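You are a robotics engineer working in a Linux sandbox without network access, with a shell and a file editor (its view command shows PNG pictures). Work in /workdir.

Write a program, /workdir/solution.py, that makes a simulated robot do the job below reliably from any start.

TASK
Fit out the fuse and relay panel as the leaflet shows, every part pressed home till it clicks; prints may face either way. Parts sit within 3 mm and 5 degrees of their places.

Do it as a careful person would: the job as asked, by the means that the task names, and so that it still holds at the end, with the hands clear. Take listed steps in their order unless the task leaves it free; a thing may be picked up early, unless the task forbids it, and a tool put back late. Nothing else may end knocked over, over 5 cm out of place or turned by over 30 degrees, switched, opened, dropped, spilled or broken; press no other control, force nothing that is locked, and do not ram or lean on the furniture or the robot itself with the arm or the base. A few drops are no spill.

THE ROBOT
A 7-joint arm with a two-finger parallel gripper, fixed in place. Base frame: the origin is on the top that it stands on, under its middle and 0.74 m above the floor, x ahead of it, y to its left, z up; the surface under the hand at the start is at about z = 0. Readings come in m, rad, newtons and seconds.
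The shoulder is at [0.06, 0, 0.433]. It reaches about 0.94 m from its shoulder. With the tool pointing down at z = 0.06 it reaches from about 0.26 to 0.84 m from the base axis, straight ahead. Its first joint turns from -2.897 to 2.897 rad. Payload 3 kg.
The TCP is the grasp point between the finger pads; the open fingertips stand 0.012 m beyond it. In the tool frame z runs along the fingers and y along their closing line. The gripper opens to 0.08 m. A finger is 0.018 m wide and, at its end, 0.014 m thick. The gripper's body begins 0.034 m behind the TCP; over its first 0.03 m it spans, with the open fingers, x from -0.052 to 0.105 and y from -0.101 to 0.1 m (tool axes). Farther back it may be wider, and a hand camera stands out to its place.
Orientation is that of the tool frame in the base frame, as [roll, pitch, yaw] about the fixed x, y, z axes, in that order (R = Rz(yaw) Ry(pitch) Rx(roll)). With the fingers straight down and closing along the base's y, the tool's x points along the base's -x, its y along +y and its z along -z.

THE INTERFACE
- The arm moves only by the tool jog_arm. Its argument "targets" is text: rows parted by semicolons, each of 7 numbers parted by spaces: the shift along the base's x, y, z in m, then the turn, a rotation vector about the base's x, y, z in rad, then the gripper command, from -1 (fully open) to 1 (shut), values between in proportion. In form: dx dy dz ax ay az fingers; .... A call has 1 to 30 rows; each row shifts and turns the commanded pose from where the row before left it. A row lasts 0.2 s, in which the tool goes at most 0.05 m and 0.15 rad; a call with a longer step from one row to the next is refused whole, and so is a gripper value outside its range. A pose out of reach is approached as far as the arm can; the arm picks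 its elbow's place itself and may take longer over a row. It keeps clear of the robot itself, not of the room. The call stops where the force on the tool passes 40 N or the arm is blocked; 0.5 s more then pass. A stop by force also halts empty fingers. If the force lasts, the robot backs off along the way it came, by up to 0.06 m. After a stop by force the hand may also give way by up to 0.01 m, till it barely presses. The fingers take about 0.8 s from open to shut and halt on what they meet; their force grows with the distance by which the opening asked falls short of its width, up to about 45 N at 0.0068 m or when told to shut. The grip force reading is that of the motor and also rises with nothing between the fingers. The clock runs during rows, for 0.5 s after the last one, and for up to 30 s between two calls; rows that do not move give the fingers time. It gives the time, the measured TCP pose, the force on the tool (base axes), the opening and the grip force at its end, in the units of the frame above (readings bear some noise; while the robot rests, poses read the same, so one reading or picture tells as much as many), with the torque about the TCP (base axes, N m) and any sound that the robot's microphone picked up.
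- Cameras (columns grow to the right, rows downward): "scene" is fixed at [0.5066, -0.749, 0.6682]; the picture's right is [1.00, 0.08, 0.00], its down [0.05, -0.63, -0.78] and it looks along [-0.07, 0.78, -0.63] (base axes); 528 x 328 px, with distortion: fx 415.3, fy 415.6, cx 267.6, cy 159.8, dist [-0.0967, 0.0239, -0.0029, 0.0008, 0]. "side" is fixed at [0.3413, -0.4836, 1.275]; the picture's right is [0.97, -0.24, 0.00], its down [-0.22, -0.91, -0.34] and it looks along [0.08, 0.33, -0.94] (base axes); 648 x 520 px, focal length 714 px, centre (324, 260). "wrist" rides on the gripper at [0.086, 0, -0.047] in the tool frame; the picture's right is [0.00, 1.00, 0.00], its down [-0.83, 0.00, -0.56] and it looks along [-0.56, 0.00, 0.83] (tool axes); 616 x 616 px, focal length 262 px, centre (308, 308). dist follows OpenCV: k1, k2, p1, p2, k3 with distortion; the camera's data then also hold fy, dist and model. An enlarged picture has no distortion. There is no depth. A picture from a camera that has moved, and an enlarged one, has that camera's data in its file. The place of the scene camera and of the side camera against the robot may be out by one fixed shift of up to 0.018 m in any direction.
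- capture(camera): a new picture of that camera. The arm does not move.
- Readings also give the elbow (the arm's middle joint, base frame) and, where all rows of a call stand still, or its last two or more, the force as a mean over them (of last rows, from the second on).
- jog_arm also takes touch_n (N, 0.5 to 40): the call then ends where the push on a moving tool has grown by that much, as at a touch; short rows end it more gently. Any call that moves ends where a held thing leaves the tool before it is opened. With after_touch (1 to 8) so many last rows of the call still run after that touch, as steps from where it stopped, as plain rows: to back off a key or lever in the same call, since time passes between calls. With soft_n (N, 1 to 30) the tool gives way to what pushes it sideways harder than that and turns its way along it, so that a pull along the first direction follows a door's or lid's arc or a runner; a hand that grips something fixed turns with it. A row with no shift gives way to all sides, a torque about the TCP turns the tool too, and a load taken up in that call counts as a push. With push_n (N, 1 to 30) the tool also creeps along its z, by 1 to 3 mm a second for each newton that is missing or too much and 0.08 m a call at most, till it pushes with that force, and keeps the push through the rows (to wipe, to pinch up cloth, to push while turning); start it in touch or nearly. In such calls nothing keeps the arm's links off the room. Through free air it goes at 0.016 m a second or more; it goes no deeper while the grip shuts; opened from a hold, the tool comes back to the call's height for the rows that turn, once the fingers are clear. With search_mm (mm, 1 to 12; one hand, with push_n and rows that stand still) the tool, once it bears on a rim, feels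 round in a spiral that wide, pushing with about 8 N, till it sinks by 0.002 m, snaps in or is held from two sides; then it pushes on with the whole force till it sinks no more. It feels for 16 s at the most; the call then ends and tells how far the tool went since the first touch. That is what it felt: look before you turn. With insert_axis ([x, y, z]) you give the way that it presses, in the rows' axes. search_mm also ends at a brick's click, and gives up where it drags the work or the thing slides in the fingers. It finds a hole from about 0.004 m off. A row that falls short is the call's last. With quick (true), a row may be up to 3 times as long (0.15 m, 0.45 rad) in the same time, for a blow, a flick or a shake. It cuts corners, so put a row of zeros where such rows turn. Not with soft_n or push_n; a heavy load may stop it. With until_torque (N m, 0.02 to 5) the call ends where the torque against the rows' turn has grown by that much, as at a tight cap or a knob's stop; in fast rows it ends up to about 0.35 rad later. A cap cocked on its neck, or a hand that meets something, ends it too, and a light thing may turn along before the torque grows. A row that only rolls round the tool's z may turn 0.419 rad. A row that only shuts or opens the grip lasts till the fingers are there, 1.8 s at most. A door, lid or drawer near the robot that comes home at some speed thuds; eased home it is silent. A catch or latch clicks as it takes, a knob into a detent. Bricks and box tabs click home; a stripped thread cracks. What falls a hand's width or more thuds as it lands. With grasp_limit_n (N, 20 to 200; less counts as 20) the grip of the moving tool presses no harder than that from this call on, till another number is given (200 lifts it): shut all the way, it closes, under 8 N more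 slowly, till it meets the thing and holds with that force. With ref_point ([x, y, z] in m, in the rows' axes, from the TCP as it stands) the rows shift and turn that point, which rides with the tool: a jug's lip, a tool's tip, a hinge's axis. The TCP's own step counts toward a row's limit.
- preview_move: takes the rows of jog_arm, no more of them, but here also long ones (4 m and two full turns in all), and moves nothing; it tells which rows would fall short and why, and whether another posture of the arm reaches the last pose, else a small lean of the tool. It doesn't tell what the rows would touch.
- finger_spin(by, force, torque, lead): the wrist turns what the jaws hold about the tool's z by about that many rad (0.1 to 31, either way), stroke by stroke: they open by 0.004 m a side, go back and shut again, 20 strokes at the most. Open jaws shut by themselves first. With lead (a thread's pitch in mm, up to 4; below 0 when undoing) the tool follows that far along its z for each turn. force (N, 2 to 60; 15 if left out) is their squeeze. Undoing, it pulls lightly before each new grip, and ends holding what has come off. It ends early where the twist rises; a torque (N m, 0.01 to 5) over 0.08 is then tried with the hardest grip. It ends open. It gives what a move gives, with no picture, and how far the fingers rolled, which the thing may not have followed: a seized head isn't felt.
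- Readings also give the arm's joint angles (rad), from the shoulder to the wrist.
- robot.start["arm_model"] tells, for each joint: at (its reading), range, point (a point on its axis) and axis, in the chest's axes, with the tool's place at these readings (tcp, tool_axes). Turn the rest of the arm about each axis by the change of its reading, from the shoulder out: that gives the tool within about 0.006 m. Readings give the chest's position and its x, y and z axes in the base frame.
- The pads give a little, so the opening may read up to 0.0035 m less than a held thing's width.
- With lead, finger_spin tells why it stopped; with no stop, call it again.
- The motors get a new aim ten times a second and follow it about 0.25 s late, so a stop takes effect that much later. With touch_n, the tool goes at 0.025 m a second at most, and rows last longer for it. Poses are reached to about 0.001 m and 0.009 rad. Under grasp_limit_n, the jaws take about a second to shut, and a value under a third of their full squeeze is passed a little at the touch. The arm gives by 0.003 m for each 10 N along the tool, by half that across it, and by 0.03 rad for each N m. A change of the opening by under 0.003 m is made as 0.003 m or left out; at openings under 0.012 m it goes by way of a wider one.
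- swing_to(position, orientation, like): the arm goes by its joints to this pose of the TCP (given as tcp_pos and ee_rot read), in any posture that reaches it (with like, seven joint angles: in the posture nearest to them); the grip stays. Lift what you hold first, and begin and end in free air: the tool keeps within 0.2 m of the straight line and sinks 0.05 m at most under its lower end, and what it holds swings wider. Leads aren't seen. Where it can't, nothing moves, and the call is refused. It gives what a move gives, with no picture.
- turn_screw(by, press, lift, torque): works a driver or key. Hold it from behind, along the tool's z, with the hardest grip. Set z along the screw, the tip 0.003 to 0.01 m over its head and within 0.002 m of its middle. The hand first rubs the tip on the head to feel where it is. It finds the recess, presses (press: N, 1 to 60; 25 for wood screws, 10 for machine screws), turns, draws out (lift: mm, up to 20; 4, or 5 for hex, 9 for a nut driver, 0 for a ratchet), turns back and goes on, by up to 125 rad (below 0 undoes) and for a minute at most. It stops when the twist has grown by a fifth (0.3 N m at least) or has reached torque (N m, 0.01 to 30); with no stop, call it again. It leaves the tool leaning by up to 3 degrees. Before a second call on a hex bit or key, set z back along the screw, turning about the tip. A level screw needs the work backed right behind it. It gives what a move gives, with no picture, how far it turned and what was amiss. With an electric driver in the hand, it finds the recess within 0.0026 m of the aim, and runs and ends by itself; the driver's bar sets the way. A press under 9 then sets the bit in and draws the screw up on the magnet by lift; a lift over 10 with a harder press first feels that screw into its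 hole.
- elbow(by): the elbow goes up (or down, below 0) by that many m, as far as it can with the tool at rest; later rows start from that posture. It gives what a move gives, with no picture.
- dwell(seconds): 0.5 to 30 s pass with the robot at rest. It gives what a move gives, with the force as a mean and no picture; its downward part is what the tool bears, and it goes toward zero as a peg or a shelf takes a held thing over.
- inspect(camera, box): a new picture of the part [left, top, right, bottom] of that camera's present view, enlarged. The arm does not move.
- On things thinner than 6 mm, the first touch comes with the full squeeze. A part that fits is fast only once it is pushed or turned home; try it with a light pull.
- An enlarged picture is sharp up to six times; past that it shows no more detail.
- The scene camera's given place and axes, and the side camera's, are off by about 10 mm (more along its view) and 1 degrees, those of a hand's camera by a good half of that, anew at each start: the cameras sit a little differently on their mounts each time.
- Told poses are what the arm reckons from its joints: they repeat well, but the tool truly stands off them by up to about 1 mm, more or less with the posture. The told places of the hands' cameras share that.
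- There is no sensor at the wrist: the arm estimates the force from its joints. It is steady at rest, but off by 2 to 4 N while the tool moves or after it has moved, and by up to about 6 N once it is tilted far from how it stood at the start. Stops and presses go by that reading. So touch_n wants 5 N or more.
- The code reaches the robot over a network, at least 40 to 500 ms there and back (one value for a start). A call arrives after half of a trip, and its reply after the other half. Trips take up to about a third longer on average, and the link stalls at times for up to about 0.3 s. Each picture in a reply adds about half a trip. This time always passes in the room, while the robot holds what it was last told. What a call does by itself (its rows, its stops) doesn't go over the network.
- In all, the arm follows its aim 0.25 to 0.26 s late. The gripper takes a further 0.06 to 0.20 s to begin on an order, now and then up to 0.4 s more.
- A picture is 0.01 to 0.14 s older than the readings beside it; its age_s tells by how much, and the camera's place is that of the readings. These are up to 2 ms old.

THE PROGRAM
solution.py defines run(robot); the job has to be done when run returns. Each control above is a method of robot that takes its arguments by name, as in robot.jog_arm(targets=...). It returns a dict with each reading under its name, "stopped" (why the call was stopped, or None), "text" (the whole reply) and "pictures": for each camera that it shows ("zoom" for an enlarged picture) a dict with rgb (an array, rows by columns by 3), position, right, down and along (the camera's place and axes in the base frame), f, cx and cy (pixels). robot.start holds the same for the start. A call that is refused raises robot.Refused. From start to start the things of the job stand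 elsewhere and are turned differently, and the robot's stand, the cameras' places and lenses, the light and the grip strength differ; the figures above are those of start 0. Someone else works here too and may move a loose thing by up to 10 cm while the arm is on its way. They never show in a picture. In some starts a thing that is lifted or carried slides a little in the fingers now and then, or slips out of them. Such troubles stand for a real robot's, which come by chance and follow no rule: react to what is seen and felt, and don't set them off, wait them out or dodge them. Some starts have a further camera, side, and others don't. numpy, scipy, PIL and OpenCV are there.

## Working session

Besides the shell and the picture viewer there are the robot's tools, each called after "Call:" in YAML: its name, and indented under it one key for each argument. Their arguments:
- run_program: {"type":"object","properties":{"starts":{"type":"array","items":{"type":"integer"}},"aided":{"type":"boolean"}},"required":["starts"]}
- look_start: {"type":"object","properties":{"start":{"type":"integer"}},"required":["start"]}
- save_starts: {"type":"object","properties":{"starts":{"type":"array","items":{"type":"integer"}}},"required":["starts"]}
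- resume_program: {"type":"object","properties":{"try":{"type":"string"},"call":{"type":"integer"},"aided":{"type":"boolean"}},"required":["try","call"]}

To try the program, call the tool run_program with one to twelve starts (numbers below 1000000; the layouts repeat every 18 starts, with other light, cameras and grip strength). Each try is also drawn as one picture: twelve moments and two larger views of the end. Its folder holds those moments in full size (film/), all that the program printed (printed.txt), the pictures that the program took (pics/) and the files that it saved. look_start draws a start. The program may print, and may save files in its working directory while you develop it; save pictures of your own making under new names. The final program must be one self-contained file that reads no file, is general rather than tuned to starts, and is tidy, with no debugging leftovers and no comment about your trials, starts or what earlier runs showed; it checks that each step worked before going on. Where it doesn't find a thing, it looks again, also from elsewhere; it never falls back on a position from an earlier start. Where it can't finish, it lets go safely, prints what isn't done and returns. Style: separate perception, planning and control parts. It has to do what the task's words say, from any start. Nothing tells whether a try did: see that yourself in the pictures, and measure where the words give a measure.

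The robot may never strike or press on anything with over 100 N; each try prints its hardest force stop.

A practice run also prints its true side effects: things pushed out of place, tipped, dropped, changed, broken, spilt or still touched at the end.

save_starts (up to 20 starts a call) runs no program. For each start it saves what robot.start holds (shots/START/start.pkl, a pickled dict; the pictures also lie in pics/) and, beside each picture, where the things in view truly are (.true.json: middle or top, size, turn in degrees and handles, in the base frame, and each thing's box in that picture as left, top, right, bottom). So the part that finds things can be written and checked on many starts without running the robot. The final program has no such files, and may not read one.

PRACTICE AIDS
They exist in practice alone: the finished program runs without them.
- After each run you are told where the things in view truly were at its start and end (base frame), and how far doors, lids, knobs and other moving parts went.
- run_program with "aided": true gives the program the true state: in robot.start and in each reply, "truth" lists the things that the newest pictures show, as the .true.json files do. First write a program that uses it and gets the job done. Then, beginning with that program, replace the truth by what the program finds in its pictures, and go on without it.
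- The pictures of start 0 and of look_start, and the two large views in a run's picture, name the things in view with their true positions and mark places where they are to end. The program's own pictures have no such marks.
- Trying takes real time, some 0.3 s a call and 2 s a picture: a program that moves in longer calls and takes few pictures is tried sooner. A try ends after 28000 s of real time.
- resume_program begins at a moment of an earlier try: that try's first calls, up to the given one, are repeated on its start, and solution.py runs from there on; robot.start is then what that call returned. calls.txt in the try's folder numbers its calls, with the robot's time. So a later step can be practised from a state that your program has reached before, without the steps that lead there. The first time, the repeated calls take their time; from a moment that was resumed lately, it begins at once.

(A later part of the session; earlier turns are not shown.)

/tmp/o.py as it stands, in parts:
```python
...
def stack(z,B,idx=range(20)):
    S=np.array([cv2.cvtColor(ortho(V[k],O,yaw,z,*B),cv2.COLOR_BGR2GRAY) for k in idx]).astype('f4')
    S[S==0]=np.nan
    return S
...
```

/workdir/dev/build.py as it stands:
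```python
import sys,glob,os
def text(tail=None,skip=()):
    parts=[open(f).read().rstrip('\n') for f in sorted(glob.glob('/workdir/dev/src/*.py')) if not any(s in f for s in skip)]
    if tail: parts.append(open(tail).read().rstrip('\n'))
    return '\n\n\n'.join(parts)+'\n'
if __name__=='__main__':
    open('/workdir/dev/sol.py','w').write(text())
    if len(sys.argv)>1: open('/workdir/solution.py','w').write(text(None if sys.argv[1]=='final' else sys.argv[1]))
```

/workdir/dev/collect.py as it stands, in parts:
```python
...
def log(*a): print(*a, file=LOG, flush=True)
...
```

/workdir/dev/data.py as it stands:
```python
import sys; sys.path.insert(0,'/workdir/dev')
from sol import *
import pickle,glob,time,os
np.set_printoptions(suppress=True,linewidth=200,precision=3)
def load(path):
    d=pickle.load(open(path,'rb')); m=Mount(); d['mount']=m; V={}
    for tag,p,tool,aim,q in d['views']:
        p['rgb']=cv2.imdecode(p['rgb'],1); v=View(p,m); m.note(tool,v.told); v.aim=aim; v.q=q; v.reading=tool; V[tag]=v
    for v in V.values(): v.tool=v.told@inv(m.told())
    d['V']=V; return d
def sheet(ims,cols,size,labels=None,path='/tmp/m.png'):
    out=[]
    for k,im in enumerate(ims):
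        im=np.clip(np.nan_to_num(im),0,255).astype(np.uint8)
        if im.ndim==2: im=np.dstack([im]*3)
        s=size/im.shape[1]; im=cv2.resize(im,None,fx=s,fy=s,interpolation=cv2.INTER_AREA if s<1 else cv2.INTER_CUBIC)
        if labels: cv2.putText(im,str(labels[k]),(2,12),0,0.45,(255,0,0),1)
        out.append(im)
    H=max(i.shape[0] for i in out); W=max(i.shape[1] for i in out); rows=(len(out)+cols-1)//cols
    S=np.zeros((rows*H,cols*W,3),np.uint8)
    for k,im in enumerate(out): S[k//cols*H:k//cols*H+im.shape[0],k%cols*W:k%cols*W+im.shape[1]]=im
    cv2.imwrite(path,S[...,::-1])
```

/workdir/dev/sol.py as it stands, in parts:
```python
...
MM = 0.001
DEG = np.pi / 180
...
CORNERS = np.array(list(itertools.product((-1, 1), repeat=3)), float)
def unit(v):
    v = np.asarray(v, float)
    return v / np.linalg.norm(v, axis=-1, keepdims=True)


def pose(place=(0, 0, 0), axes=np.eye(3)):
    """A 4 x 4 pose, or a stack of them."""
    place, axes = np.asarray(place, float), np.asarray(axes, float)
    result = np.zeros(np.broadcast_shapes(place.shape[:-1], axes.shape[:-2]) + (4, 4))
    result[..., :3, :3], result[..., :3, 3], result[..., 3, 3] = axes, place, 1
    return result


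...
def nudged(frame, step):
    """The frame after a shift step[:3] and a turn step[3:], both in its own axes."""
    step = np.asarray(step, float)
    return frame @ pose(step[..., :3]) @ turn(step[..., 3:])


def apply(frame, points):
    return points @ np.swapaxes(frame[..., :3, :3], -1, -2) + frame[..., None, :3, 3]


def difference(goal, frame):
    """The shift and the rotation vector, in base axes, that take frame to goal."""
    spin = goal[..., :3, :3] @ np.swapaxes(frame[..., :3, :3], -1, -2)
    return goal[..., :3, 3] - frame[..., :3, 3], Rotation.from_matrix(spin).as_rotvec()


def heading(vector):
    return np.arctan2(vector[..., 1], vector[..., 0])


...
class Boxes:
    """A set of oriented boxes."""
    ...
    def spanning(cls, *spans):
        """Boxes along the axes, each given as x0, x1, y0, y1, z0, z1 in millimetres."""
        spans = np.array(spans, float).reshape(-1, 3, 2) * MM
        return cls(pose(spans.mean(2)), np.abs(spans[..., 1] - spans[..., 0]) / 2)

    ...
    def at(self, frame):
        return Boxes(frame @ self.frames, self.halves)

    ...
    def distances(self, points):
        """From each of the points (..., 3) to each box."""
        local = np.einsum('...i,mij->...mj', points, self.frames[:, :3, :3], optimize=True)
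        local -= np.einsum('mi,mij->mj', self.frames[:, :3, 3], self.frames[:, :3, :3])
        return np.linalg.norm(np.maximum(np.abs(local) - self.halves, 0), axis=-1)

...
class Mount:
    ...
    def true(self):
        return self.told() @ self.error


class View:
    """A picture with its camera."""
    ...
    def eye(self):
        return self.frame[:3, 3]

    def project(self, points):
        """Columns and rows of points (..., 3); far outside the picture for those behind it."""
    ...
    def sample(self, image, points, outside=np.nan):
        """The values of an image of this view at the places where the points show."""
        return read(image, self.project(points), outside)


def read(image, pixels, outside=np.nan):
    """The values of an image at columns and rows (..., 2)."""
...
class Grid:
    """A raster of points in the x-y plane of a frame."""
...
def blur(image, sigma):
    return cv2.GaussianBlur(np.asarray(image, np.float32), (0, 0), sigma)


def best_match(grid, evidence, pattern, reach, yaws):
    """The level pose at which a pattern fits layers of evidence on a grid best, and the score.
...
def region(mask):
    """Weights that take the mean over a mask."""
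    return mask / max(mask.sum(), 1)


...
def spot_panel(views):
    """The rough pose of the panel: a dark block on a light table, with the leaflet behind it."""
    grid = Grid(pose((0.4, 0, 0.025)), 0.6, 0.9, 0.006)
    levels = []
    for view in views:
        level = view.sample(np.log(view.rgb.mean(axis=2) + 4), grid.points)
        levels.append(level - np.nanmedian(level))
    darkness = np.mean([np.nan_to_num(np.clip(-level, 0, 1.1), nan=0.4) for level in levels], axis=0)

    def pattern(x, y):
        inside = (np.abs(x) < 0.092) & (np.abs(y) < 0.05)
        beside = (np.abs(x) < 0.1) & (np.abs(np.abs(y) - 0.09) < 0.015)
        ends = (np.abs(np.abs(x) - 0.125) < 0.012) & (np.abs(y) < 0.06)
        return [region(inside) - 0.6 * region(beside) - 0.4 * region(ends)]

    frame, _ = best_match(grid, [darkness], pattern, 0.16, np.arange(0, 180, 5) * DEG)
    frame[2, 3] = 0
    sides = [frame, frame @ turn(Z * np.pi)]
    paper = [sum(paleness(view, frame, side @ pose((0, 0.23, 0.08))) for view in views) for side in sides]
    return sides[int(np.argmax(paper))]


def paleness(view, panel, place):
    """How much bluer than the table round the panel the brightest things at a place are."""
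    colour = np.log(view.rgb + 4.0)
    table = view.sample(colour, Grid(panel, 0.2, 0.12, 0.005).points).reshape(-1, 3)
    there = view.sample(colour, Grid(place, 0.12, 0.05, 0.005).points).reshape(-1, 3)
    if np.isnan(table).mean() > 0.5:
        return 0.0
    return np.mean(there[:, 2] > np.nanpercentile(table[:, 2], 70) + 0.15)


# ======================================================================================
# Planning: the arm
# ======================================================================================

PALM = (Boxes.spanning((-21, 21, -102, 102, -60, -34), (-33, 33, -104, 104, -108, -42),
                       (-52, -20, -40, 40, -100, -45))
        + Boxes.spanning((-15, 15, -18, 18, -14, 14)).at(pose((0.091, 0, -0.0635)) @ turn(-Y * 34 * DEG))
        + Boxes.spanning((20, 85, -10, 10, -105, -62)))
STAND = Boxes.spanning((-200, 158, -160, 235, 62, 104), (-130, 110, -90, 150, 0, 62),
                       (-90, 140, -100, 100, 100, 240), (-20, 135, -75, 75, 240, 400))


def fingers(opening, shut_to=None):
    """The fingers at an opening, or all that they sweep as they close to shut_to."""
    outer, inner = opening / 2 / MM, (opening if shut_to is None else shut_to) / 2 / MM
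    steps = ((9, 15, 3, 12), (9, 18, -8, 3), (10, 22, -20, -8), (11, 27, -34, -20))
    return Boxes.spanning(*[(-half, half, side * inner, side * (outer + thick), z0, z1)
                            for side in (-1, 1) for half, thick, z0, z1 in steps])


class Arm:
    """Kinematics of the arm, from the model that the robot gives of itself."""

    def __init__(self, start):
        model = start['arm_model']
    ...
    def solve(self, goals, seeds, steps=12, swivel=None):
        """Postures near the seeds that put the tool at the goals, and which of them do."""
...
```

```bash
cd /workdir; grep -B2 TROUBLE runs/014_start17/log.txt | cut -c1-600; cat >> dev/data.py <<'E'
def path_of(i): return sorted(glob.glob(f'/workdir/runs/01[234]_start{i}/data.pkl'))[-1]
def truth_of(i,d):
    th={t['name']:t for t in d['start']['truth']}
    for n,t in d['truth'].items(): th.setdefault(n,t)
    return th
E
python3 - <<'E'
import sys; sys.path.insert(0,'/workdir/dev')
from data import *
ims=[];lab=[]
for i in range(1,18):
    d=load(path_of(i))
    if 'wall' in d['V']: ims.append(d['V']['wall'].rgb); lab.append(i)
    th=truth_of(i,d); print(i,len(d['V']),len(th),[n for n,t in d['truth'].items() if np.abs(np.array(t['centre'])-th[n]['centre']).max()>0.002],end=' | ')
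sheet(ims,6,320,lab)
E
```

```text
  swing 0.49 dq 0.004 sim 2.4 real 2.1
  swing 0.84 dq 0.062 sim 2.7 real 1.9
TROUBLE the arm refused a swing: it found no way there; nothing moved t: 118.1
1 52 18 [] | 2 52 18 [] | 3 51 18 [] | 4 52 17 [] | 5 52 18 [] | 6 51 17 [] | 7 52 18 [] | 8 52 18 [] | 9 51 18 [] | 10 52 17 [] | 11 52 18 [] | 12 52 18 [] | 13 52 18 [] | 14 52 18 [] | 15 52 17 [] | 16 52 18 [] | 17 50 18 [] | 
```

View /tmp/m.png

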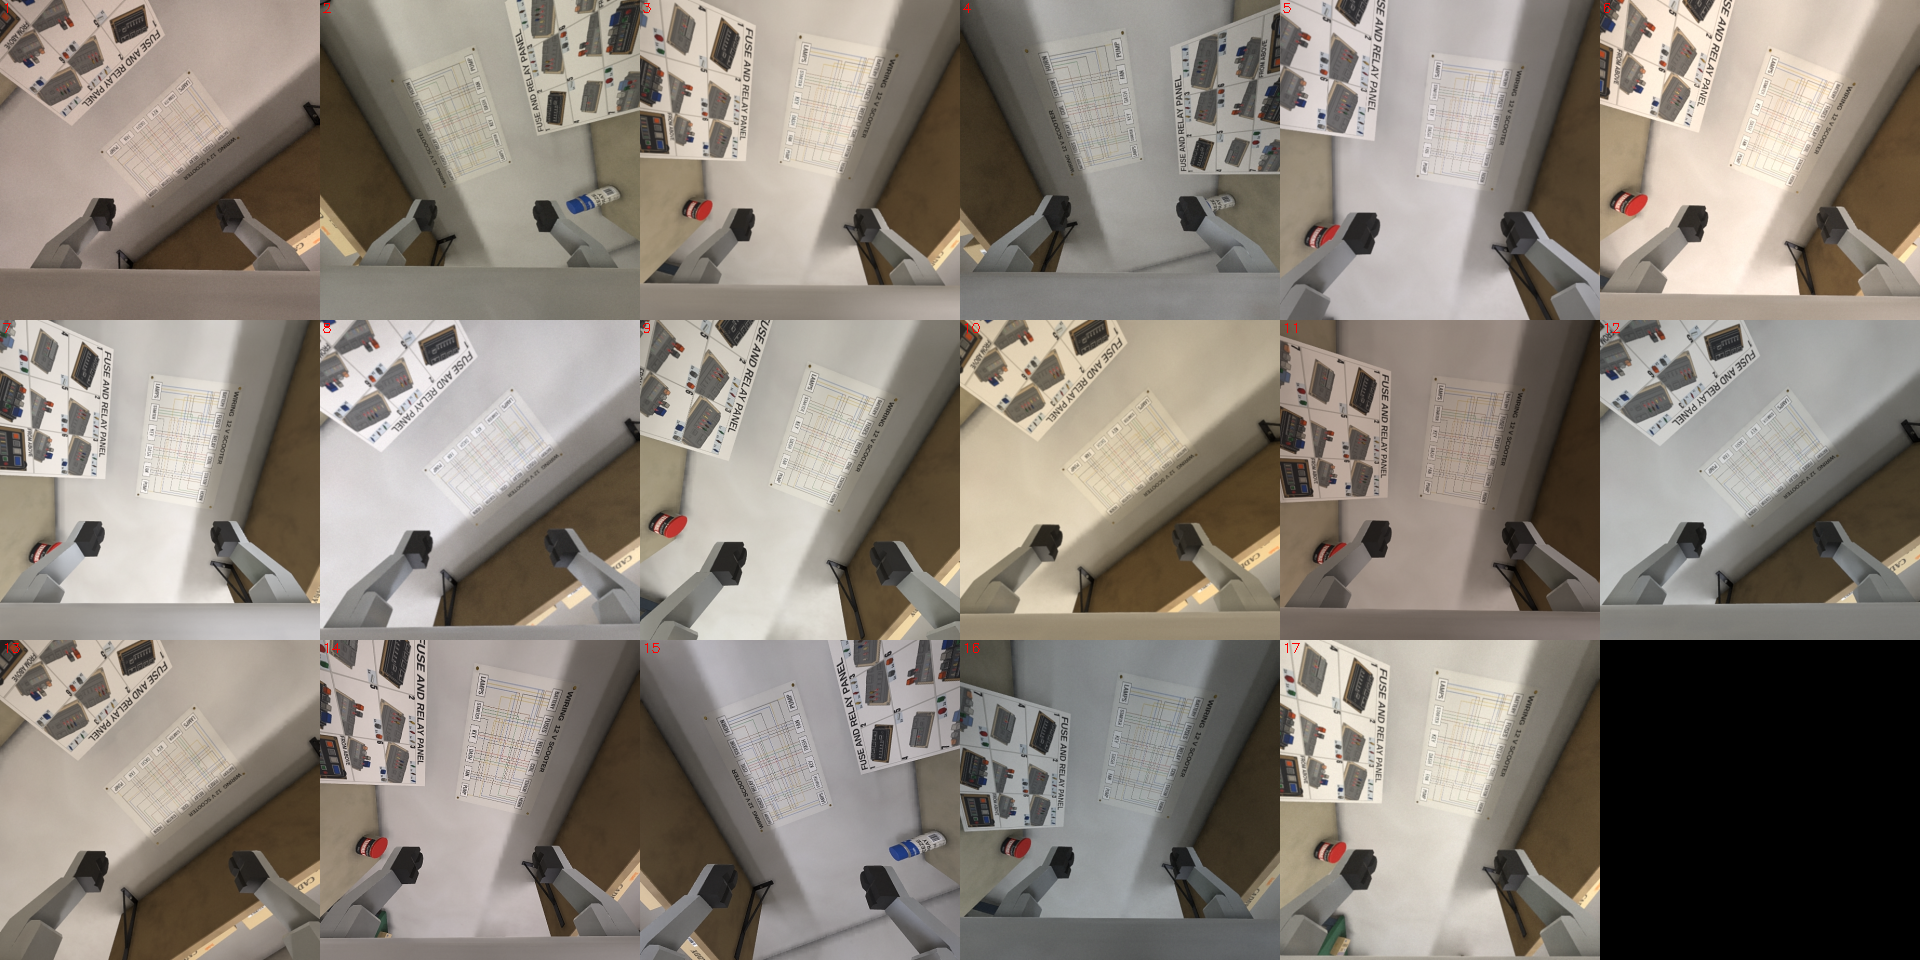

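```bash
cd /workdir; cat > dev/src/20_kit.py <<'E'
# ======================================================================================
# The kit. The panel's frame lies on the table under its middle; x runs along the fuse
# row toward the test port and y toward the relay row.
# ======================================================================================

DECK = 35 * MM

# The white words on the panel: where their ink is centred, and its spread along x and y.
LABELS = np.array([
    (-72.5, 11.7, 5.4, 1.3), (-34.5, 11.7, 4.4, 1.3), (5.5, 8.7, 5.6, 1.3), (58.7, 10.8, 8.0, 1.3),
    (51.6, -32.8, 5.5, 1.3), (78.5, -33.8, 4.2, 1.3),
    (-73.5, -46, 2.5, 2.0), (-54.5, -46, 2.0, 2.0), (-35.5, -46, 2.5, 2.0),
    (-16.5, -46, 2.5, 2.0), (2.5, -46, 2.8, 2.0), (21.5, -46, 2.9, 2.0)]) * MM
E
python3 - <<'E'
s=open('/workdir/dev/src/32_scene.py').read()
a=s.index('    frame[2, 3] = 0'); s=s[:a]+'''    frame[2, 3] = 0
    return frame


def label_places():
    return np.column_stack([LABELS[:, :2], np.full(len(LABELS), DECK)])


def label_halves():
    return 1.75 * LABELS[:, 2:] + 0.6 * MM


def ink(view, grid):
    """Small bright marks on a dark ground, seen on a grid."""
    grey = view.sample(view.rgb.mean(axis=2), grid.points, outside=0)
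    size = int(8 * MM / grid.step) | 1
    ground = cv2.morphologyEx(grey, cv2.MORPH_OPEN, np.ones((size, size), np.uint8))
    return grey - ground, ground


def align_labels(view, panel, reach, yaws):
    """The pose near a rough one at which the labels show in a view, and how well they do."""
    grid = Grid(panel @ pose(Z * DECK), 0.1 + reach, 0.06 + reach, 0.8 * MM)
    marks, ground = ink(view, grid)
    evidence = np.clip(marks / (ground + 10), 0, 1.5) * (ground < 0.7 * np.median(view.rgb.mean(axis=2)) + 30)

    def pattern(x, y):
        offsets = np.abs(np.stack([x, y], axis=-1)[:, :, None] - LABELS[:, :2]) - label_halves()
        beyond = offsets.max(axis=3).min(axis=2)
        return [region(beyond < 0) - region((beyond > 0.8 * MM) & (beyond < 3 * MM))]

    frame, score = best_match(grid, [evidence], pattern, 0.105, yaws)
    return frame @ pose(-Z * DECK), score


def find_labels(view, panel, blockers):
    """The pixels of the labels in a view, given the panel within a few mm; nan where unseen."""
    pixels = np.full((len(LABELS), 2), np.nan)
    for n, (place, half) in enumerate(zip(label_places(), label_halves())):
        frame = panel @ pose(place)
        outline = apply(frame, CORNERS[::2] * [*half, 0])
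        rays = outline[:, None] + unit(view.eye - outline)[:, None] * np.arange(2, 90, 2)[:, None] * MM
        seen = view.project(outline)
        if seen.min() < 3 or seen.max() > len(view.rgb) - 4 or blockers.distances(rays).min() == 0:
            continue
        grid = Grid(frame, half[0] + 8 * MM, half[1] + 8 * MM, 0.2 * MM)
        marks, _ = ink(view, grid)
        local = apply(inv(frame), grid.points)[..., :2]
        filled = cv2.blur(marks, tuple((2 * half / grid.step).astype(int) | 1))
        middle = local.reshape(-1, 2)[np.argmax(filled * (np.abs(local).max(axis=2) < 4 * MM))]
        for _ in range(3):
            window = np.all(np.abs(local - middle) < half + 0.9 * MM, axis=2)
            weights = np.clip(marks[window] / (np.percentile(marks[window], 97) + 1) - 0.3, 1e-6, 0.5)
            middle = np.average(local[window], axis=0, weights=weights)
        spread = np.sqrt(np.average((local[window] - middle) ** 2, axis=0, weights=weights))
        DEBUG.append((n, spread))
        if np.all(np.abs(spread - LABELS[n, 2:]) < SPREAD_TOL[0] * LABELS[n, 2:] + 0.1 * MM):
            pixels[n] = view.project(apply(frame, np.array([[*middle, 0]])))[0]
    return pixels
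DEBUG=[]; SPREAD_TOL=[0.3]


def label_errors(view, pixels, panel):
    """How far the labels seen lie from those of the panel, in metres at their distance."""
    places = apply(panel, label_places())
    errors = (view.project(places) - pixels) / view.focal * norm(places - view.eye, axis=1, keepdims=True)
    return errors[~np.isnan(pixels[:, 0])].ravel()


def calibrate(views, panel, mount):
    """Finds the camera's error on its mount along with the panel's pose; gives that and the misfit."""
    def state(values):
        mount.error = nudged(np.eye(4), values[:6])
        return nudged(panel, [*values[6:9], 0, 0, values[9]])

    def errors(values):
        frame = state(values)
        seen = [label_errors(view, pixels, frame) for view, pixels in zip(views, found)]
        doubt = np.array([50, 50, 50, 80, 80, 80, 1e3, 1e3, 2, 1e3])
        return np.concatenate(seen + [values / doubt])

    values = np.zeros(10)
    rough = [align_labels(view, panel, 0.025, np.arange(-3, 4, 1.5) * DEG)[0] for view in views]
    for _ in range(2):
        found = [find_labels(view, frame, PANEL.at(frame)) for view, frame in zip(views, rough)]
        values = least_squares(errors, values, loss='soft_l1', f_scale=0.3 * MM, x_scale=MM).x
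        rough = [state(values)] * len(views)
    seen = sum(np.sum(~np.isnan(pixels[:, 0])) >= 6 for pixels in found)
    calibrate.found = found
    return rough[0], np.sqrt(np.mean(errors(values) ** 2)) if seen >= 4 else np.inf
'''
open('/workdir/dev/src/32_scene.py','w').write(s)
open('/workdir/dev/src/20_kit.py','a').write('''
PANEL = Boxes.spanning(
    (-111, 111, -66, 66, 0, 8), (-93.5, 93.5, -51.5, 51.5, 0, 35), (-83.3, 31.3, -35.6, -9.8, 0, 37.3),
    (-87.4, -57.4, 15.2, 41.2, 0, 45.5), (-49.4, -19.4, 15.2, 41.2, 0, 45.5), (-10.4, 21.6, 12.2, 44.2, 0, 45.5),
    (32.6, 84.6, 14.2, 42.2, 0, 45.5), (39.6, 63.6, -29.3, -10.3, 0, 45.5))
''')
E
python3 dev/build.py; cat > /tmp/t.py <<'E'
import sys; sys.path.insert(0,'/workdir/dev')
from data import *
import sol
out={}
for i in range(18):
    d=load(path_of(i)); V=d['V']; t=time.time()
    P0=spot_panel([View(p) for k,p in d['start']['pictures'].items() if k!='side'])
    ys=np.r_[np.arange(-9,10,1.5)]*DEG
    a=align_labels(V['mid0'],P0,0.05,ys); b=align_labels(V['mid0'],P0,0.05,ys+np.pi)
    P=max(a,b,key=lambda r:r[1])[0]
    views=[v for k,v in V.items() if k.startswith('cal')]
    P,mis=calibrate(views,P,d['mount'])
    e=np.r_[difference(d['mount'].error,np.eye(4))]*1000
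    print(i,round(a[1],2),round(b[1],2),(P[:3,3]*1000).round(1),round(heading(P[:3,0])/DEG,2),e.round(1),round(mis*1000,2),[int((~np.isnan(f[:,0])).sum()) for f in calibrate.found],round(time.time()-t,1))
    out[i]=(P,d['mount'].error,[(v.told,v.focal,v.centre,v.q) for v in views],calibrate.found)
pickle.dump(out,open('/workdir/dev/cal.pkl','wb'))
for n in range(12):
    s=np.array([x for k,x in sol.DEBUG if k==n])*1000; print(n,np.median(s,0),np.percentile(np.abs(s-np.median(s,0)),90,axis=0))
E
python3 /tmp/t.py
```

```text
0 0.26 0.74 [516.4 -49.4   0.1] -45.07 [ 1.3  7.6  0.6 -0.3 -2.3 -0.2] 0.21 [11, 12, 12, 12, 12, 12] 4.3
1 0.67 0.25 [400.7 329.2  -0.5] -0.05 [-4.4  2.6 -9.1 -6.1 -5.4 -5.5] 0.24 [10, 12, 12, 11, 12, 12] 4.1
2 0.23 0.57 [552.6 156.1   0.7] -134.61 [ -3.5   1.2 -17.7  -3.1  -8.3  -6.3] 0.35 [11, 12, 12, 12, 12, 12] 4.0
3 0.21 0.61 [451.  280.6  -0.1] 0.17 [ -2.5  -4.6 -10.4  -1.6  -8.5  -1.2] 0.2 [11, 12, 12, 12, 12, 12] 4.2
4 0.27 0.7 [550.  -29.4  -0.5] 179.57 [-4.2  5.4 -3.5 -8.9  5.5  0.6] 0.29 [11, 12, 12, 12, 12, 12] 4.1
5 0.69 0.23 [450.4 278.6  -0.1] -0.06 [-0.5  0.5  9.3 -4.2  2.4  2.7] 0.2 [11, 12, 12, 12, 11, 10] 4.1
6 0.27 0.79 [516.3 -49.   -0.2] -44.9 [ -2.9   0.5  -1.4   0.6   0.2 -10.3] 0.26 [11, 12, 12, 12, 12, 12] 4.1
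7 0.76 0.28 [500.2 329.8  -0.2] 0.34 [  2.8   1.5  -2.4 -12.2  -2.1  -4.7] 0.21 [11, 12, 12, 12, 12, 11] 4.2
8 0.25 0.79 [ 280.1 -399.9   -0.5] -89.68 [-5.9 -0.3  2.1  9.7  4.4  5.2] 0.26 [11, 12, 12, 12, 11, 11] 4.0
9 0.26 0.73 [ 517.5 -120.1   -1.1] -44.19 [-5.9 -5.7 11.8 -2.3  4.5 -6.9] 0.34 [11, 12, 12, 12, 11, 12] 4.1
10 0.77 0.26 [549.6 329.   -0.3] -0.16 [1.7 3.2 0.3 3.6 2.6 4.9] 0.27 [12, 12, 12, 12, 12, 12] 4.2
11 0.77 0.29 [500.7 279.9   1.1] 0.19 [ -3.6   4.2   0.4 -10.1 -10.2  -8.9] 0.31 [11, 12, 12, 12, 12, 12] 4.2
12 0.25 0.69 [ 330.3 -400.6   -0.2] -89.69 [-0.8  3.4 -2.7  5.9 10.7 -3.3] 0.21 [11, 12, 12, 12, 12, 11] 4.1
13 0.8 0.32 [400.1 330.7  -0.2] 0.13 [-4.9  1.4  9.2  2.6 -7.   2.4] 0.19 [11, 12, 12, 12, 11, 11] 4.2
14 0.26 0.69 [ 278.6 -400.6   -0.6] -89.75 [ 0.3  0.4  0.1 -3.7  9.1  3.6] 0.26 [11, 12, 12, 12, 12, 11] 4.2
15 0.24 0.62 [480.  296.3  -0.5] -135.14 [ 0.9 -7.2 11.3 -5.2 -4.2 -6.1] 0.21 [11, 11, 12, 12, 12, 11] 4.2
16 0.59 0.25 [500.9 178.8   0.1] 0.01 [ -1.4  -4.8 -17.6  -2.6  -2.4  -7. ] 0.24 [11, 12, 12, 12, 12, 12] 4.2
17 0.19 0.7 [349.8 278.9  -0.1] 0.35 [ 2.8  1.7  6.2  8.1  1.1 -6.5] 0.22 [11, 12, 12, 12, 12, 11] 4.1
0 [5.341 1.161] [0.264 0.053]
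1 [4.313 1.041] [0.208 0.048]
2 [5.763 1.11 ] [0.281 0.053]
3 [8.083 1.167] [0.402 0.059]
4 [5.505 1.23 ] [0.255 0.057]
5 [3.957 1.219] [0.198 0.058]
6 [2.535 1.981] [0.124 0.104]
7 [1.996 2.092] [0.103 0.103]
8 [2.529 2.074] [0.126 0.102]
9 [2.656 2.048] [0.125 0.103]
10 [2.86 2.03] [0.139 0.096]
11 [2.955 1.999] [0.147 0.105]
```

```bash
cd /workdir; cat > /tmp/t.py <<'E'
import sys; sys.path.insert(0,'/workdir/dev')
from data import *
import sol
C=pickle.load(open('/workdir/dev/cal.pkl','rb'))
L0=label_places()
def res_one(i,x,L,e):
    P,E,views,found=C[i]; P=nudged(P,[*x[6:9],0,0,x[9]]); E=nudged(E,x[:6]); out=[]
    for k,((told,f,c,q),px) in enumerate(zip(views,found)):
        F=nudged(told@E,e[k]); pl=apply(P,L); loc=apply(inv(F),pl); uv=loc[:,:2]/loc[:,2:]*f+c
        r=(uv-px)/f*norm(loc,axis=1,keepdims=True); out.append(r[~np.isnan(px[:,0])].ravel())
    return np.concatenate(out)
# per-view pose errors as nuisance (sigma .3 mm, .7 mrad; obs sigma .06 mm)
W=0.06e-3/np.array([.3e-3]*3+[.7e-3]*3)
L=L0.copy(); X_={i:np.zeros(46) for i in C}
def full(i,x,L): return np.r_[res_one(i,x[:10],L,x[10:].reshape(6,6)),(x[10:].reshape(6,6)*W).ravel()]
for it in range(3):
    H=np.zeros((24,24)); g=np.zeros(24)
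    for i in C:
        s=least_squares(lambda x:full(i,x,L),X_[i],x_scale=1e-3); X_[i]=s.x; r=s.fun; J=s.jac
        JL=np.stack([(full(i,s.x,L+np.c_[np.eye(24)[k].reshape(12,2),np.zeros(12)]*1e-5)-r)/1e-5 for k in range(24)],1)
        JL-=J@np.linalg.lstsq(J,JL,rcond=None)[0]; H+=JL.T@JL; g+=JL.T@r
    dl=-np.linalg.solve(H+1e-3*np.eye(24),g); L[:,:2]+=dl.reshape(12,2); print(np.abs(dl).max()*1000)
print((L*1000).round(2))
for i in C:
    x=X_[i]; print(i,(x[:10]*1000).round(2),'obs',(res_one(i,x[:10],L,x[10:].reshape(6,6)).std()*1000).round(3),'view',(x[10:].reshape(6,6).std(0)*1000).round(2))
# averaged pictures
acc={z:[] for z in (35,37.3,45.5,8)}
for i in C:
    d=load(path_of(i)); P,E,_,_=C[i]; x=X_[i]; P=nudged(P,[*x[6:9],0,0,x[9]]); E=nudged(E,x[:6])
    for k in (0,3):
        v=d['V']['cal%d'%k]; d['mount'].error=nudged(E,x[10:].reshape(6,6)[k])
        for z in acc:
            g=Grid(P@pose(Z*z*MM),0.12,0.07,0.125*MM); o=v.sample(v.rgb.mean(2),g.points); acc[z].append((o/np.nanmedian(o)).astype(np.float16))
pickle.dump(({z:np.nanmedian(np.array(a),0).astype(np.float32) for z,a in acc.items()},L),open('/workdir/dev/avg.pkl','wb'))
E
time python3 /tmp/t.py 2>&1 | grep -v Warn
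```

```text
0.3769901001011294
0.005610039913241785
0.005558415498357713
[[-72.72  11.76  35.  ]
 [-34.2   11.66  35.  ]
 [  5.71   8.54  35.  ]
 [ 58.53  10.69  35.  ]
 [ 51.38 -32.85  35.  ]
 [ 78.47 -33.61  35.  ]
 [-73.39 -46.23  35.  ]
 [-54.45 -45.61  35.  ]
 [-35.48 -45.92  35.  ]
 [-16.56 -46.05  35.  ]
 [  2.62 -46.05  35.  ]
 [ 21.4  -45.98  35.  ]]
0 [-0.08  0.22  0.22  1.27  0.44 -0.23 -0.03 -0.    0.18  0.19] obs 0.034 view [0.12 0.1  0.11 0.23 0.17 0.26]
1 [ 0.02  0.12  0.25  0.76 -0.18  0.32  0.08  0.01  0.06 -0.44] obs 0.044 view [0.12 0.23 0.16 0.38 0.38 0.86]
2 [ 0.3  -0.41  0.01 -1.66 -1.34  1.62  0.29 -0.07 -0.   -1.88] obs 0.053 view [0.23 0.12 0.38 0.4  1.   0.94]
3 [ 0.31 -0.18  0.14 -0.51 -2.28  3.52 -0.11 -0.04  0.09 -3.94] obs 0.048 view [0.11 0.1  0.13 0.28 0.25 0.29]
4 [ 0.42  1.    0.5   4.5   1.35 -9.58 -0.05 -0.14  0.04  9.64] obs 0.045 view [0.16 0.17 0.17 0.58 0.37 0.25]
5 [-0.17 -0.18  0.22 -0.55  0.75 -0.07 -0.06  0.06  0.03  0.14] obs 0.037 view [0.1  0.12 0.15 0.31 0.17 0.55]
6 [ 0.77  0.9   0.56  4.46 -3.42 -0.27 -0.01  0.04  0.13 -0.83] obs 0.027 view [0.2  0.25 0.11 0.32 0.23 0.3 ]
7 [-0.77  0.82  0.17  3.7   1.43  6.2   0.16 -0.05  0.3  -5.72] obs 0.037 view [0.19 0.18 0.2  0.33 0.5  0.87]
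8 [-0.34  0.61  0.28  2.97 -0.26  5.55  0.08  0.13  0.32 -5.46] obs 0.038 view [0.12 0.18 0.17 0.61 0.16 0.5 ]
9 [  0.83   0.98   0.2    4.72  -7.52  11.     0.05   0.03   0.56 -13.2 ] obs 0.034 view [0.22 0.22 0.41 0.62 0.4  0.25]
10 [-0.06 -0.52  0.24 -1.84  1.45 -3.34  0.04 -0.04 -0.17  3.99] obs 0.043 view [0.09 0.14 0.23 0.54 0.32 0.28]
11 [-0.57  0.02  0.42  0.81  2.03  2.29  0.13 -0.   -0.07 -1.66] obs 0.035 view [0.23 0.12 0.2  0.25 0.51 0.59]
12 [ 0.23 -0.01  0.33  0.19 -2.59  5.12 -0.09  0.06  0.03 -5.46] obs 0.043 view [0.09 0.07 0.17 0.32 0.25 0.51]
13 [ 0.48 -0.48  0.25 -1.77 -2.44  1.13 -0.01 -0.03 -0.13 -1.19] obs 0.036 view [0.08 0.1  0.16 0.34 0.36 0.66]
14 [ 1.38  0.26  0.55  1.64 -6.84  1.63 -0.04  0.18  0.09 -3.51] obs 0.042 view [0.29 0.13 0.29 0.27 0.53 0.45]
15 [-0.35  0.13  0.32  1.04  1.73 -0.43 -0.12  0.03 -0.06  1.09] obs 0.049 view [0.11 0.1  0.16 0.21 0.34 0.41]
16 [-0.39  0.04  0.24  0.38  0.78  3.08 -0.13  0.08  0.09 -2.92] obs 0.037 view [0.11 0.12 0.2  0.6  0.44 0.68]
17 [ 0.09  0.26  0.23  1.33 -1.43  2.87  0.08 -0.03  0.14 -3.34] obs 0.037 view [0.14 0.14 0.07 0.28 0.29 0.15]
real	0m44.333s
user	0m42.254s
sys	0m5.567s
```

```bash
cd /workdir; cat > /tmp/t.py <<'E'
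import sys; sys.path.insert(0,'/workdir/dev')
from data import *
from scipy.signal import find_peaks
A,L=pickle.load(open('/workdir/dev/avg.pkl','rb'))
g=Grid(np.eye(4),0.12,0.07,0.125*MM); xs=g.points[0,:,0]*1000; ys=g.points[:,0,1]*1000
def edges(z,axis,lo,hi,a,b,prom=0.02):
    im=np.log(A[z]+0.05)
    if axis=='x': p=im[(ys>a)&(ys<b)].mean(0); c=xs
    else: p=im[:,(xs>a)&(xs<b)].mean(1); c=ys
    d=np.gradient(ndimage.gaussian_filter1d(p,1)); k,_=find_peaks(np.abs(d),prominence=prom*0.3); out=[]
    for j in k:
        if lo<c[j]<hi:
            y0,y1,y2=np.abs(d[j-1:j+2]); out.append('%.2f%s'%(c[j]+0.125*(y0-y2)/(2*(y0-2*y1+y2)),'+' if d[j]>0 else '-'))
    print(z,axis,(a,b),' '.join(out))
edges(35,'x',-97,97,-6,4); edges(35,'y',-55,55,-92,-88); edges(35,'y',-55,-40,40,80);edges(35,'y',47,55,-80,-20);edges(35,'y',47,55,30,50)
edges(37.3,'x',-86,34,-27,-18,0.04)
for x in(-73.5,-35.5,21.5): edges(37.3,'y',-38,-7,x-1,x+1)
edges(35,'x',-80,66,32.5,34,0.06); edges(35,'x',-80,66,22,23.5,0.06)
for x in(-72.4,-34.4,5.6,58.6): edges(35,'y',19,38,x-3,x+3,0.06)
edges(35,'x',45,86,-18,-16,0.06); edges(35,'x',70,86,-20.5,-19,0.06);edges(35,'y',-26,-13,49,54,0.06); edges(35,'y',-27,-12,77.8,79.4,0.06)
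edges(8,'x',-118,-95,-40,40); edges(8,'x',95,118,-55,-50); edges(8,'y',-69,-54,-80,80); edges(8,'y',54,69,-80,40)
im=np.hstack([A[37.3][:,:1240],A[35][:,1240:]])[::-1]; cv2.imwrite('/tmp/m.png',np.clip(im*110,0,255).astype(np.uint8))
E
python3 /tmp/t.py
```

```text
35 x (-6, 4) -93.79- 93.57- 94.30+ 95.08+
35 y (-92, -88) -51.57- -50.77+ 10.63- 12.32- 14.84- 44.23- 46.20+ 51.74+ 52.71-
35 y (40, 80) -51.64- -51.06+
35 y (-80, -20) 51.97+ 53.27+
35 y (30, 50) 51.41- 51.96+ 53.13+ 54.45-
37.3 x (-27, -18) -82.79- -82.21+ -76.45- -75.85+ -74.96- -73.63- -71.85+ -70.67- -70.12+ -57.43- -56.84+ -55.96- -52.84+ -51.67- -51.11+ -38.43- -37.84+ -36.94- -33.67+ -32.65- -32.10+ -19.41- -18.84+ -17.92- -16.63- -14.59+ -13.65- -13.11+ -0.40- 0.16+ 1.04- 3.02+ 4.41+ 5.34- 5.88+ 18.60- 19.14+ 20.07- 21.83+ 22.64- 23.36+ 24.34- 24.87+ 30.75- 31.30+
37.3 y (-74.5, -72.5) -35.88- -35.25+ -30.68- -29.49+ -28.51+ -27.61+ -26.60+ -25.30- -21.93- -19.55+ -19.07- -15.05+ -10.23- -9.58+
37.3 y (-36.5, -34.5) -37.73- -35.87- -35.27+ -30.68- -29.72+ -28.03+ -24.85+ -23.09+ -20.31+ -19.50- -18.49+ -17.48+ -16.10+ -15.01+ -10.22- -9.63+
37.3 y (20.5, 22.5) -35.87- -35.28+ -30.77- -29.34- -26.52+ -24.19+ -23.07+ -18.55- -17.39+ -16.03- -15.00+ -10.24- -9.64+
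35 x (32.5, 34) -75.84- -74.50+ -67.72+ -61.66+ -59.26- -57.23+ -51.00+ -48.58- -46.84+ -38.07- -29.96+ -22.33+ -19.91- -19.23+ -10.34+ -8.29- 1.77- 9.78+ 19.30- 20.11+ 22.23- 32.76- 34.00+ 36.34- 54.45- 61.39- 62.49+
35 x (22, 23.5) -75.84- -67.71+ -61.87+ -59.29- -57.19+ -53.86+ -51.02+ -48.59- -46.84+ -38.06- -29.93+ -22.44+ -19.92- -19.24+ -10.35+ -8.25- -7.68+ 1.74- 10.02+ 19.35- 20.06+ 22.39- 32.76- 33.97+ 36.27- 54.48- 56.89+ 59.47- 62.44+
35 y (-75.4, -69.4) 19.31- 21.40- 22.41+ 24.38+ 31.48- 32.20+ 34.22+
35 y (-37.4, -31.4) 19.29- 21.40- 22.40+ 24.36+ 31.50- 32.19+ 34.16+
35 y (2.5999999999999996, 8.6) 20.65- 21.44+ 23.35+ 32.53- 33.22+ 35.13+
35 y (55.6, 61.6) 21.70- 22.45+ 24.28+ 26.60- 27.30+ 29.24+ 31.52- 32.30+ 34.13+ 34.99-
35 x (-18, -16) 47.47- 49.59- 52.39+ 54.09+ 55.96+ 61.40- 63.66+ 73.69- 79.34- 82.56+
35 x (-20.5, -19) 73.21- 79.16- 81.97+ 83.30+
35 y (49, 54) -24.46- -22.99- -21.30+ -18.58- -15.63+
35 y (77.8, 79.4) -24.67- -20.50+ -16.52- -14.95+
8 x (-40, 40) -111.84- -110.38+ -103.98- -102.88- -97.80- -96.35-
8 x (-55, -50) 105.06+ 106.93+ 109.17- 109.93+ 110.97-
8 y (-80, 80) -61.63+ -59.87- -56.64- -55.69-
8 y (-80, 40) 56.02+ 60.65+ 61.82- 65.22+
```

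View /tmp/m.png

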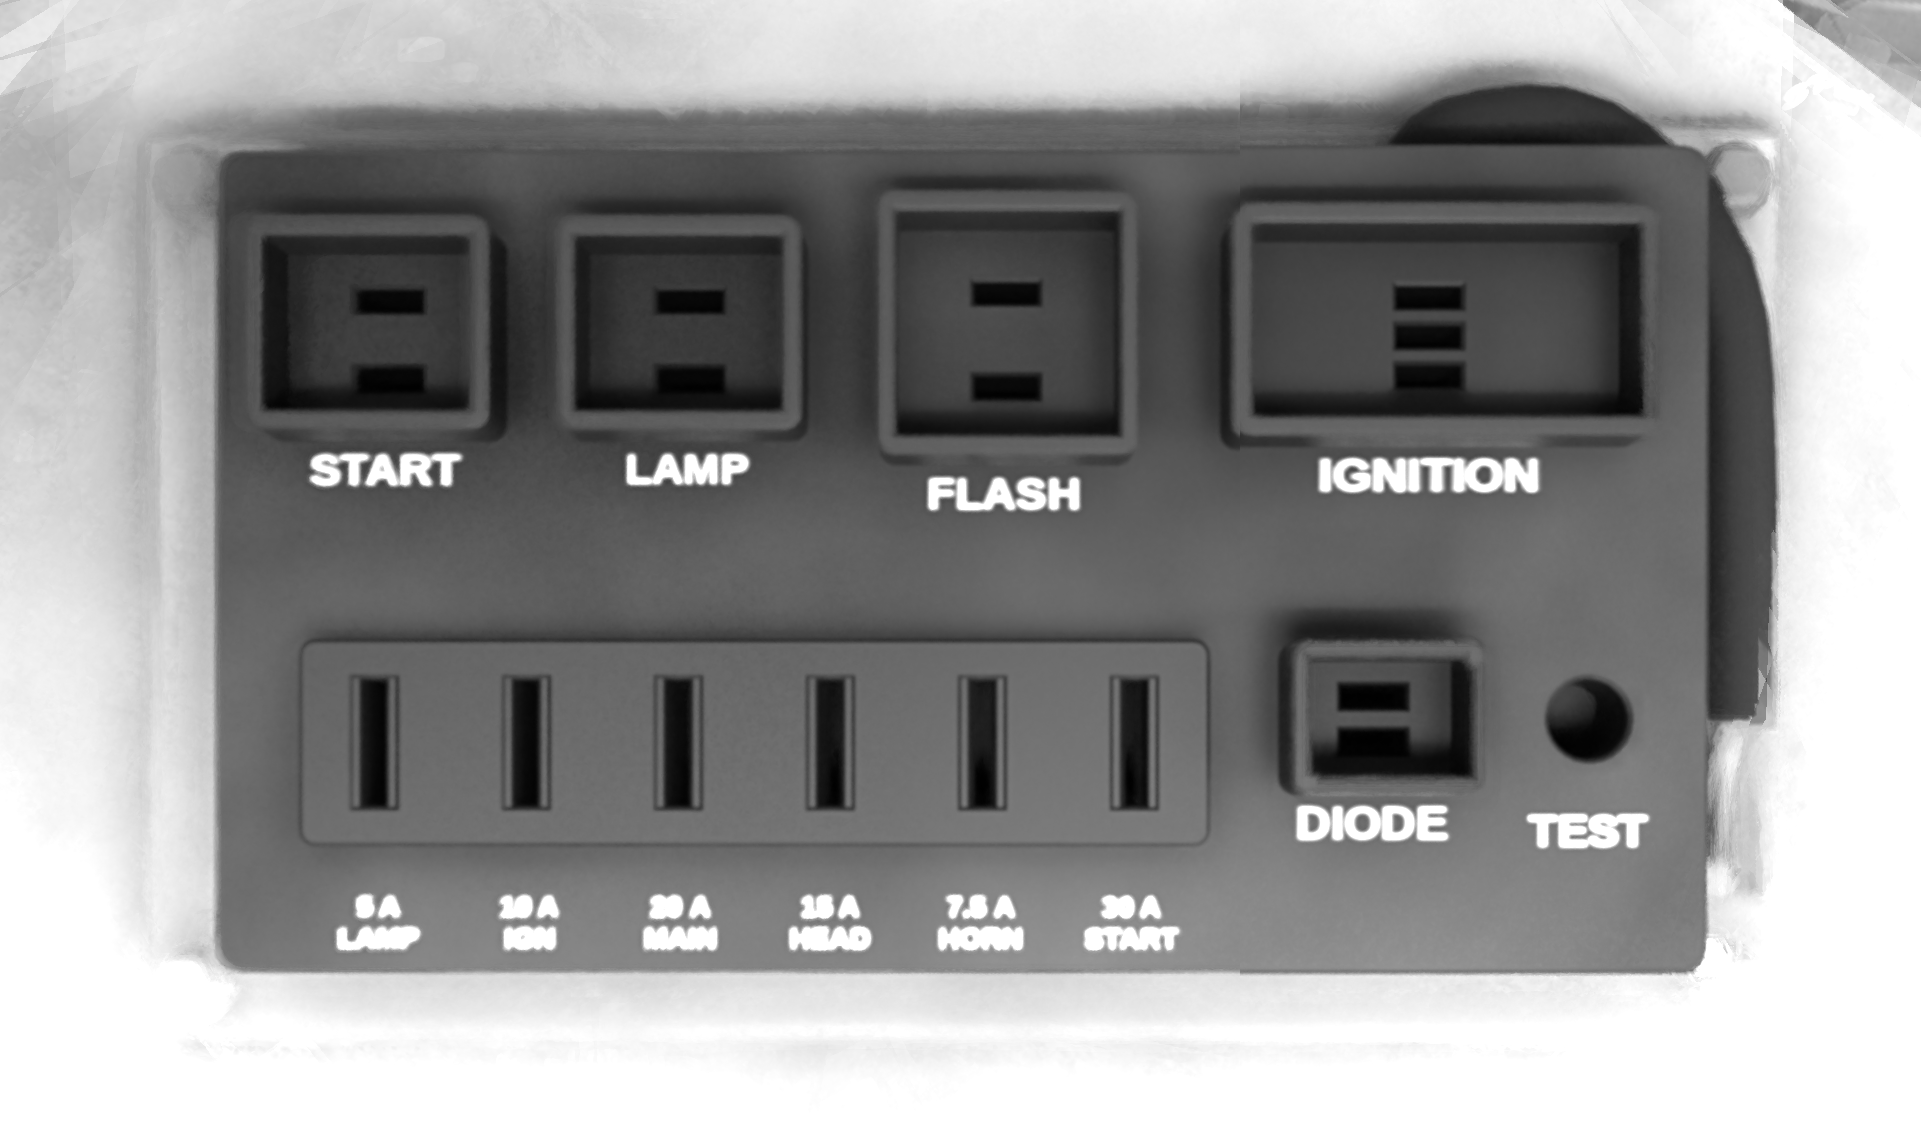

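```bash
cd /workdir; python3 - <<'E'
import re,numpy as np
L=np.array([[-72.72,11.76],[-34.2,11.66],[5.71,8.54],[58.53,10.69],[51.38,-32.85],[78.47,-33.61],[-73.39,-46.23],[-54.45,-45.61],[-35.48,-45.92],[-16.56,-46.05],[2.62,-46.05],[21.4,-45.98]])+[0.27,-0.2]
S=np.array([[5.341,1.161],[4.313,1.041],[5.763,1.11],[8.083,1.167],[5.505,1.23],[3.957,1.219],[2.535,1.981],[1.996,2.092],[2.529,2.074],[2.656,2.048],[2.86,2.03],[2.955,1.999]])
it=['(%.2f, %.2f, %.2f, %.2f)'%(*l,*s) for l,s in zip(L,S)]
txt='LABELS = np.array([\n'+',\n'.join('    '+', '.join(it[k:k+3]) for k in range(0,12,3))+']) * MM\n'
s=open('dev/src/20_kit.py').read()
s=s[:s.index('LABELS =')]+txt+'''
PANEL = Boxes.spanning(
    (-111.5, 111.5, -62, 62, 0, 8), (-93.7, 93.7, -51.8, 51.8, 0, 35), (-82.5, 31.5, -36, -10, 0, 37.3),
    (-87, -57, 15, 41, 0, 45.5), (-49, -19, 15, 41, 0, 45.5), (-10, 22, 12, 44, 0, 45.5),
    (33, 85, 14, 42, 0, 45.5), (40, 64, -29.5, -10.5, 0, 45.5))
'''
open('dev/src/20_kit.py','w').write(s)
s=open('dev/src/32_scene.py').read()
s=s.replace("        DEBUG.append((n, spread))\n","").replace("DEBUG=[]; SPREAD_TOL=[0.3]\n","").replace("SPREAD_TOL[0] * LABELS[n, 2:] + 0.1 * MM","0.08 * LABELS[n, 2:] + 0.1 * MM")
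s=s[:s.index('def label_errors')]+'''def label_errors(view, pixels, panel, shake):
    """How far the labels seen lie from those of the panel, in mm at their distance.

    The camera is taken to stand off its place by shake (mm and mrad), which counts as an error too.
    """
    local = apply(inv(nudged(view.frame, shake * MM)) @ panel, label_places())
    errors = (local[:, :2] / local[:, 2:] - (pixels - view.centre) / view.focal) * local[:, 2:] / MM
    return np.concatenate([errors[~np.isnan(pixels[:, 0])].ravel(), shake * [0.25, 0.25, 0.25, 0.1, 0.1, 0.1]])


def calibrate(views, panel, mount):
    """Finds the camera's error on its mount along with the panel's pose; gives that and the misfit."""
    def state(values):
        mount.error = nudged(np.eye(4), values[:6] * MM)
        return nudged(panel, np.array([*values[6:9], 0, 0, values[9]]) * MM)

    def errors(values):
        frame = state(values)
        shakes = values[10:].reshape(-1, 6)
        seen = [label_errors(view, pixels, frame, shake) for view, pixels, shake in zip(views, found, shakes)]
        return np.concatenate(seen + [values[:6] * 0.006, values[8:9] * 0.1])

    values = np.zeros(10 + 6 * len(views))
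    rough = [align_labels(view, panel, 0.03, np.arange(-3, 4, 1.5) * DEG)[0] for view in views]
    for scale in (1.0, 0.12):
        found = [find_labels(view, frame, PANEL.at(frame)) for view, frame in zip(views, rough)]
        values = least_squares(errors, values, loss='soft_l1', f_scale=scale, ftol=1e-5).x
        rough = [state(values)] * len(views)
    seen = sum(np.sum(~np.isnan(pixels[:, 0])) >= 6 for pixels in found)
    return rough[0], np.sqrt(np.mean(errors(values) ** 2)) * MM if seen >= 4 else np.inf
'''
open('dev/src/32_scene.py','w').write(s)
E
python3 dev/build.py; cat > /tmp/t.py <<'E'
import sys; sys.path.insert(0,'/workdir/dev')
from data import *
out={}
for i in range(18):
    d=load(path_of(i)); V=d['V']; t=time.time()
    P0=spot_panel([View(p) for k,p in d['start']['pictures'].items() if k!='side'])
    ys=np.r_[np.arange(-9,10,1.5)]*DEG
    a=align_labels(V['mid0'],P0,0.05,ys); b=align_labels(V['mid0'],P0,0.05,ys+np.pi)
    P=max(a,b,key=lambda r:r[1])[0]
    views=[v for k,v in V.items() if k.startswith('cal')]
    P,mis=calibrate(views,P,d['mount'])
    M=d['mount'].true(); th=truth_of(i,d)
    loc=lambda n:(apply(inv(P),np.array([th[n]['centre']]))[0,:2]*1000).round() if n in th else None
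    print(i,(P[:3,3]*1000).round(1),round(heading(P[:3,0])/DEG,2),'mount',(M[:3,3]*1000).round(1),M[:3,2].round(4),round(mis*1000,3),round(time.time()-t,1),loc('freeze spray can'),loc('terminal wax tin'),loc('leaflet'))
    out[i]=(P,d['mount'].error)
pickle.dump(out,open('/workdir/dev/cal.pkl','wb'))
E
python3 /tmp/t.py; cat >> dev/data.py <<'E'
def get(i):
    d=load(path_of(i)); P,E=pickle.load(open('/workdir/dev/cal.pkl','rb'))[i]; d['mount'].error=E; d['panel']=P; d['th']=truth_of(i,d); return d
E
```

```text
0 [516.4 -49.1   0.1] -45.04 mount [ 79.7   1.4 -50.6] [-0.562 -0.002  0.827] 0.031 4.6 [-500.  329.] [520. 320.] [-73. 267.]
1 [400.5 329.4  -0.4] -0.07 mount [ 88.4  -4.3 -56.7] [-0.566 -0.006  0.824] 0.042 4.3 [-501.  330.] [519. 321.] [  2. 288.]
2 [552.7 156.    0.5] -134.72 mount [ 93.3  -3.2 -59.9] [-0.566 -0.009  0.824] 0.059 4.2 [-497.  331.] [523. 317.] [ 72. 288.]
3 [450.6 280.8  -0.1] -0.06 mount [ 95.6  -2.  -53.2] [-0.564 -0.01   0.826] 0.044 4.3 [-501.  329.] [519. 320.] [  0. 274.]
4 [550.3 -29.5  -0.4] -179.89 mount [ 82.2  -3.7 -54. ] [-0.567  0.006  0.824] 0.042 4.1 [-499.  331.] None [-63. 263.]
5 [450.1 278.8  -0.1] -0.04 mount [ 80.1  -0.8 -40. ] [-0.567  0.003  0.824] 0.034 4.1 [-500.  331.] [520. 322.] [-127.  237.]
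6 [516.3 -48.6  -0.1] -44.95 mount [ 85.3  -1.9 -48.9] [-0.559 -0.003  0.83 ] 0.03 4.2 [-499.  329.] None [-94. 258.]
7 [500.1 330.    0. ] 0.04 mount [ 85.1   2.  -50.8] [-0.569 -0.     0.822] 0.039 4.1 [-500.  330.] [520. 320.] [-49. 288.]
8 [ 280.4 -399.7   -0.2] -89.98 mount [ 84.3  -6.2 -45.9] [-0.552  0.004  0.834] 0.038 4.1 [-500.  330.] [520. 319.] [ 49. 260.]
9 [ 517.5 -119.8   -0.5] -44.93 mount [ 83.1  -4.9 -34.9] [-0.56  -0.003  0.829] 0.038 4.1 [-500.  330.] [520. 318.] [-73. 241.]
10 [549.4 329.2  -0.4] 0.08 mount [ 83.3   1.7 -48.8] [-0.561  0.003  0.828] 0.04 4.1 [-499.  331.] None [  1. 274.]
11 [500.6 280.2   0.8] 0.1 mount [ 81.8  -4.  -49. ] [-0.57  -0.008  0.821] 0.036 4.1 [-500.  331.] [520. 319.] [ 27. 272.]
12 [ 330.5 -400.2   -0.2] -89.99 mount [ 84.3  -0.5 -51.4] [-0.557  0.008  0.83 ] 0.043 4.0 [-500.  330.] [520. 319.] [ 12. 270.]
13 [399.8 330.9  -0.3] 0.05 mount [ 79.6  -4.4 -40.2] [-0.561 -0.009  0.828] 0.033 4.1 [-500.  330.] [520. 319.] [ -1. 283.]
14 [ 279.  -400.2   -0.4] -89.94 mount [ 84.8   1.6 -47.6] [-0.565  0.003  0.825] 0.044 4.1 [-500.  332.] [520. 320.] [-26. 274.]
15 [480.4 296.4  -0.4] -135.09 mount [ 85.2   0.5 -34.1] [-0.566 -0.003  0.825] 0.04 4.1 [-501.  329.] None [ 85. 289.]
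16 [501.  179.3  -0.8] -0.25 mount [ 97.6  -2.1 -55.5] [-0.565 -0.003  0.825] 1.22 4.2 [-502.  328.] [518. 323.] [132. 266.]
17 [349.6 279.1  -0. ] 0.15 mount [ 80.6   2.7 -43.4] [-0.554 -0.001  0.832] 0.035 4.0 [-499.  332.] [521. 320.] [ 19. 281.]
```

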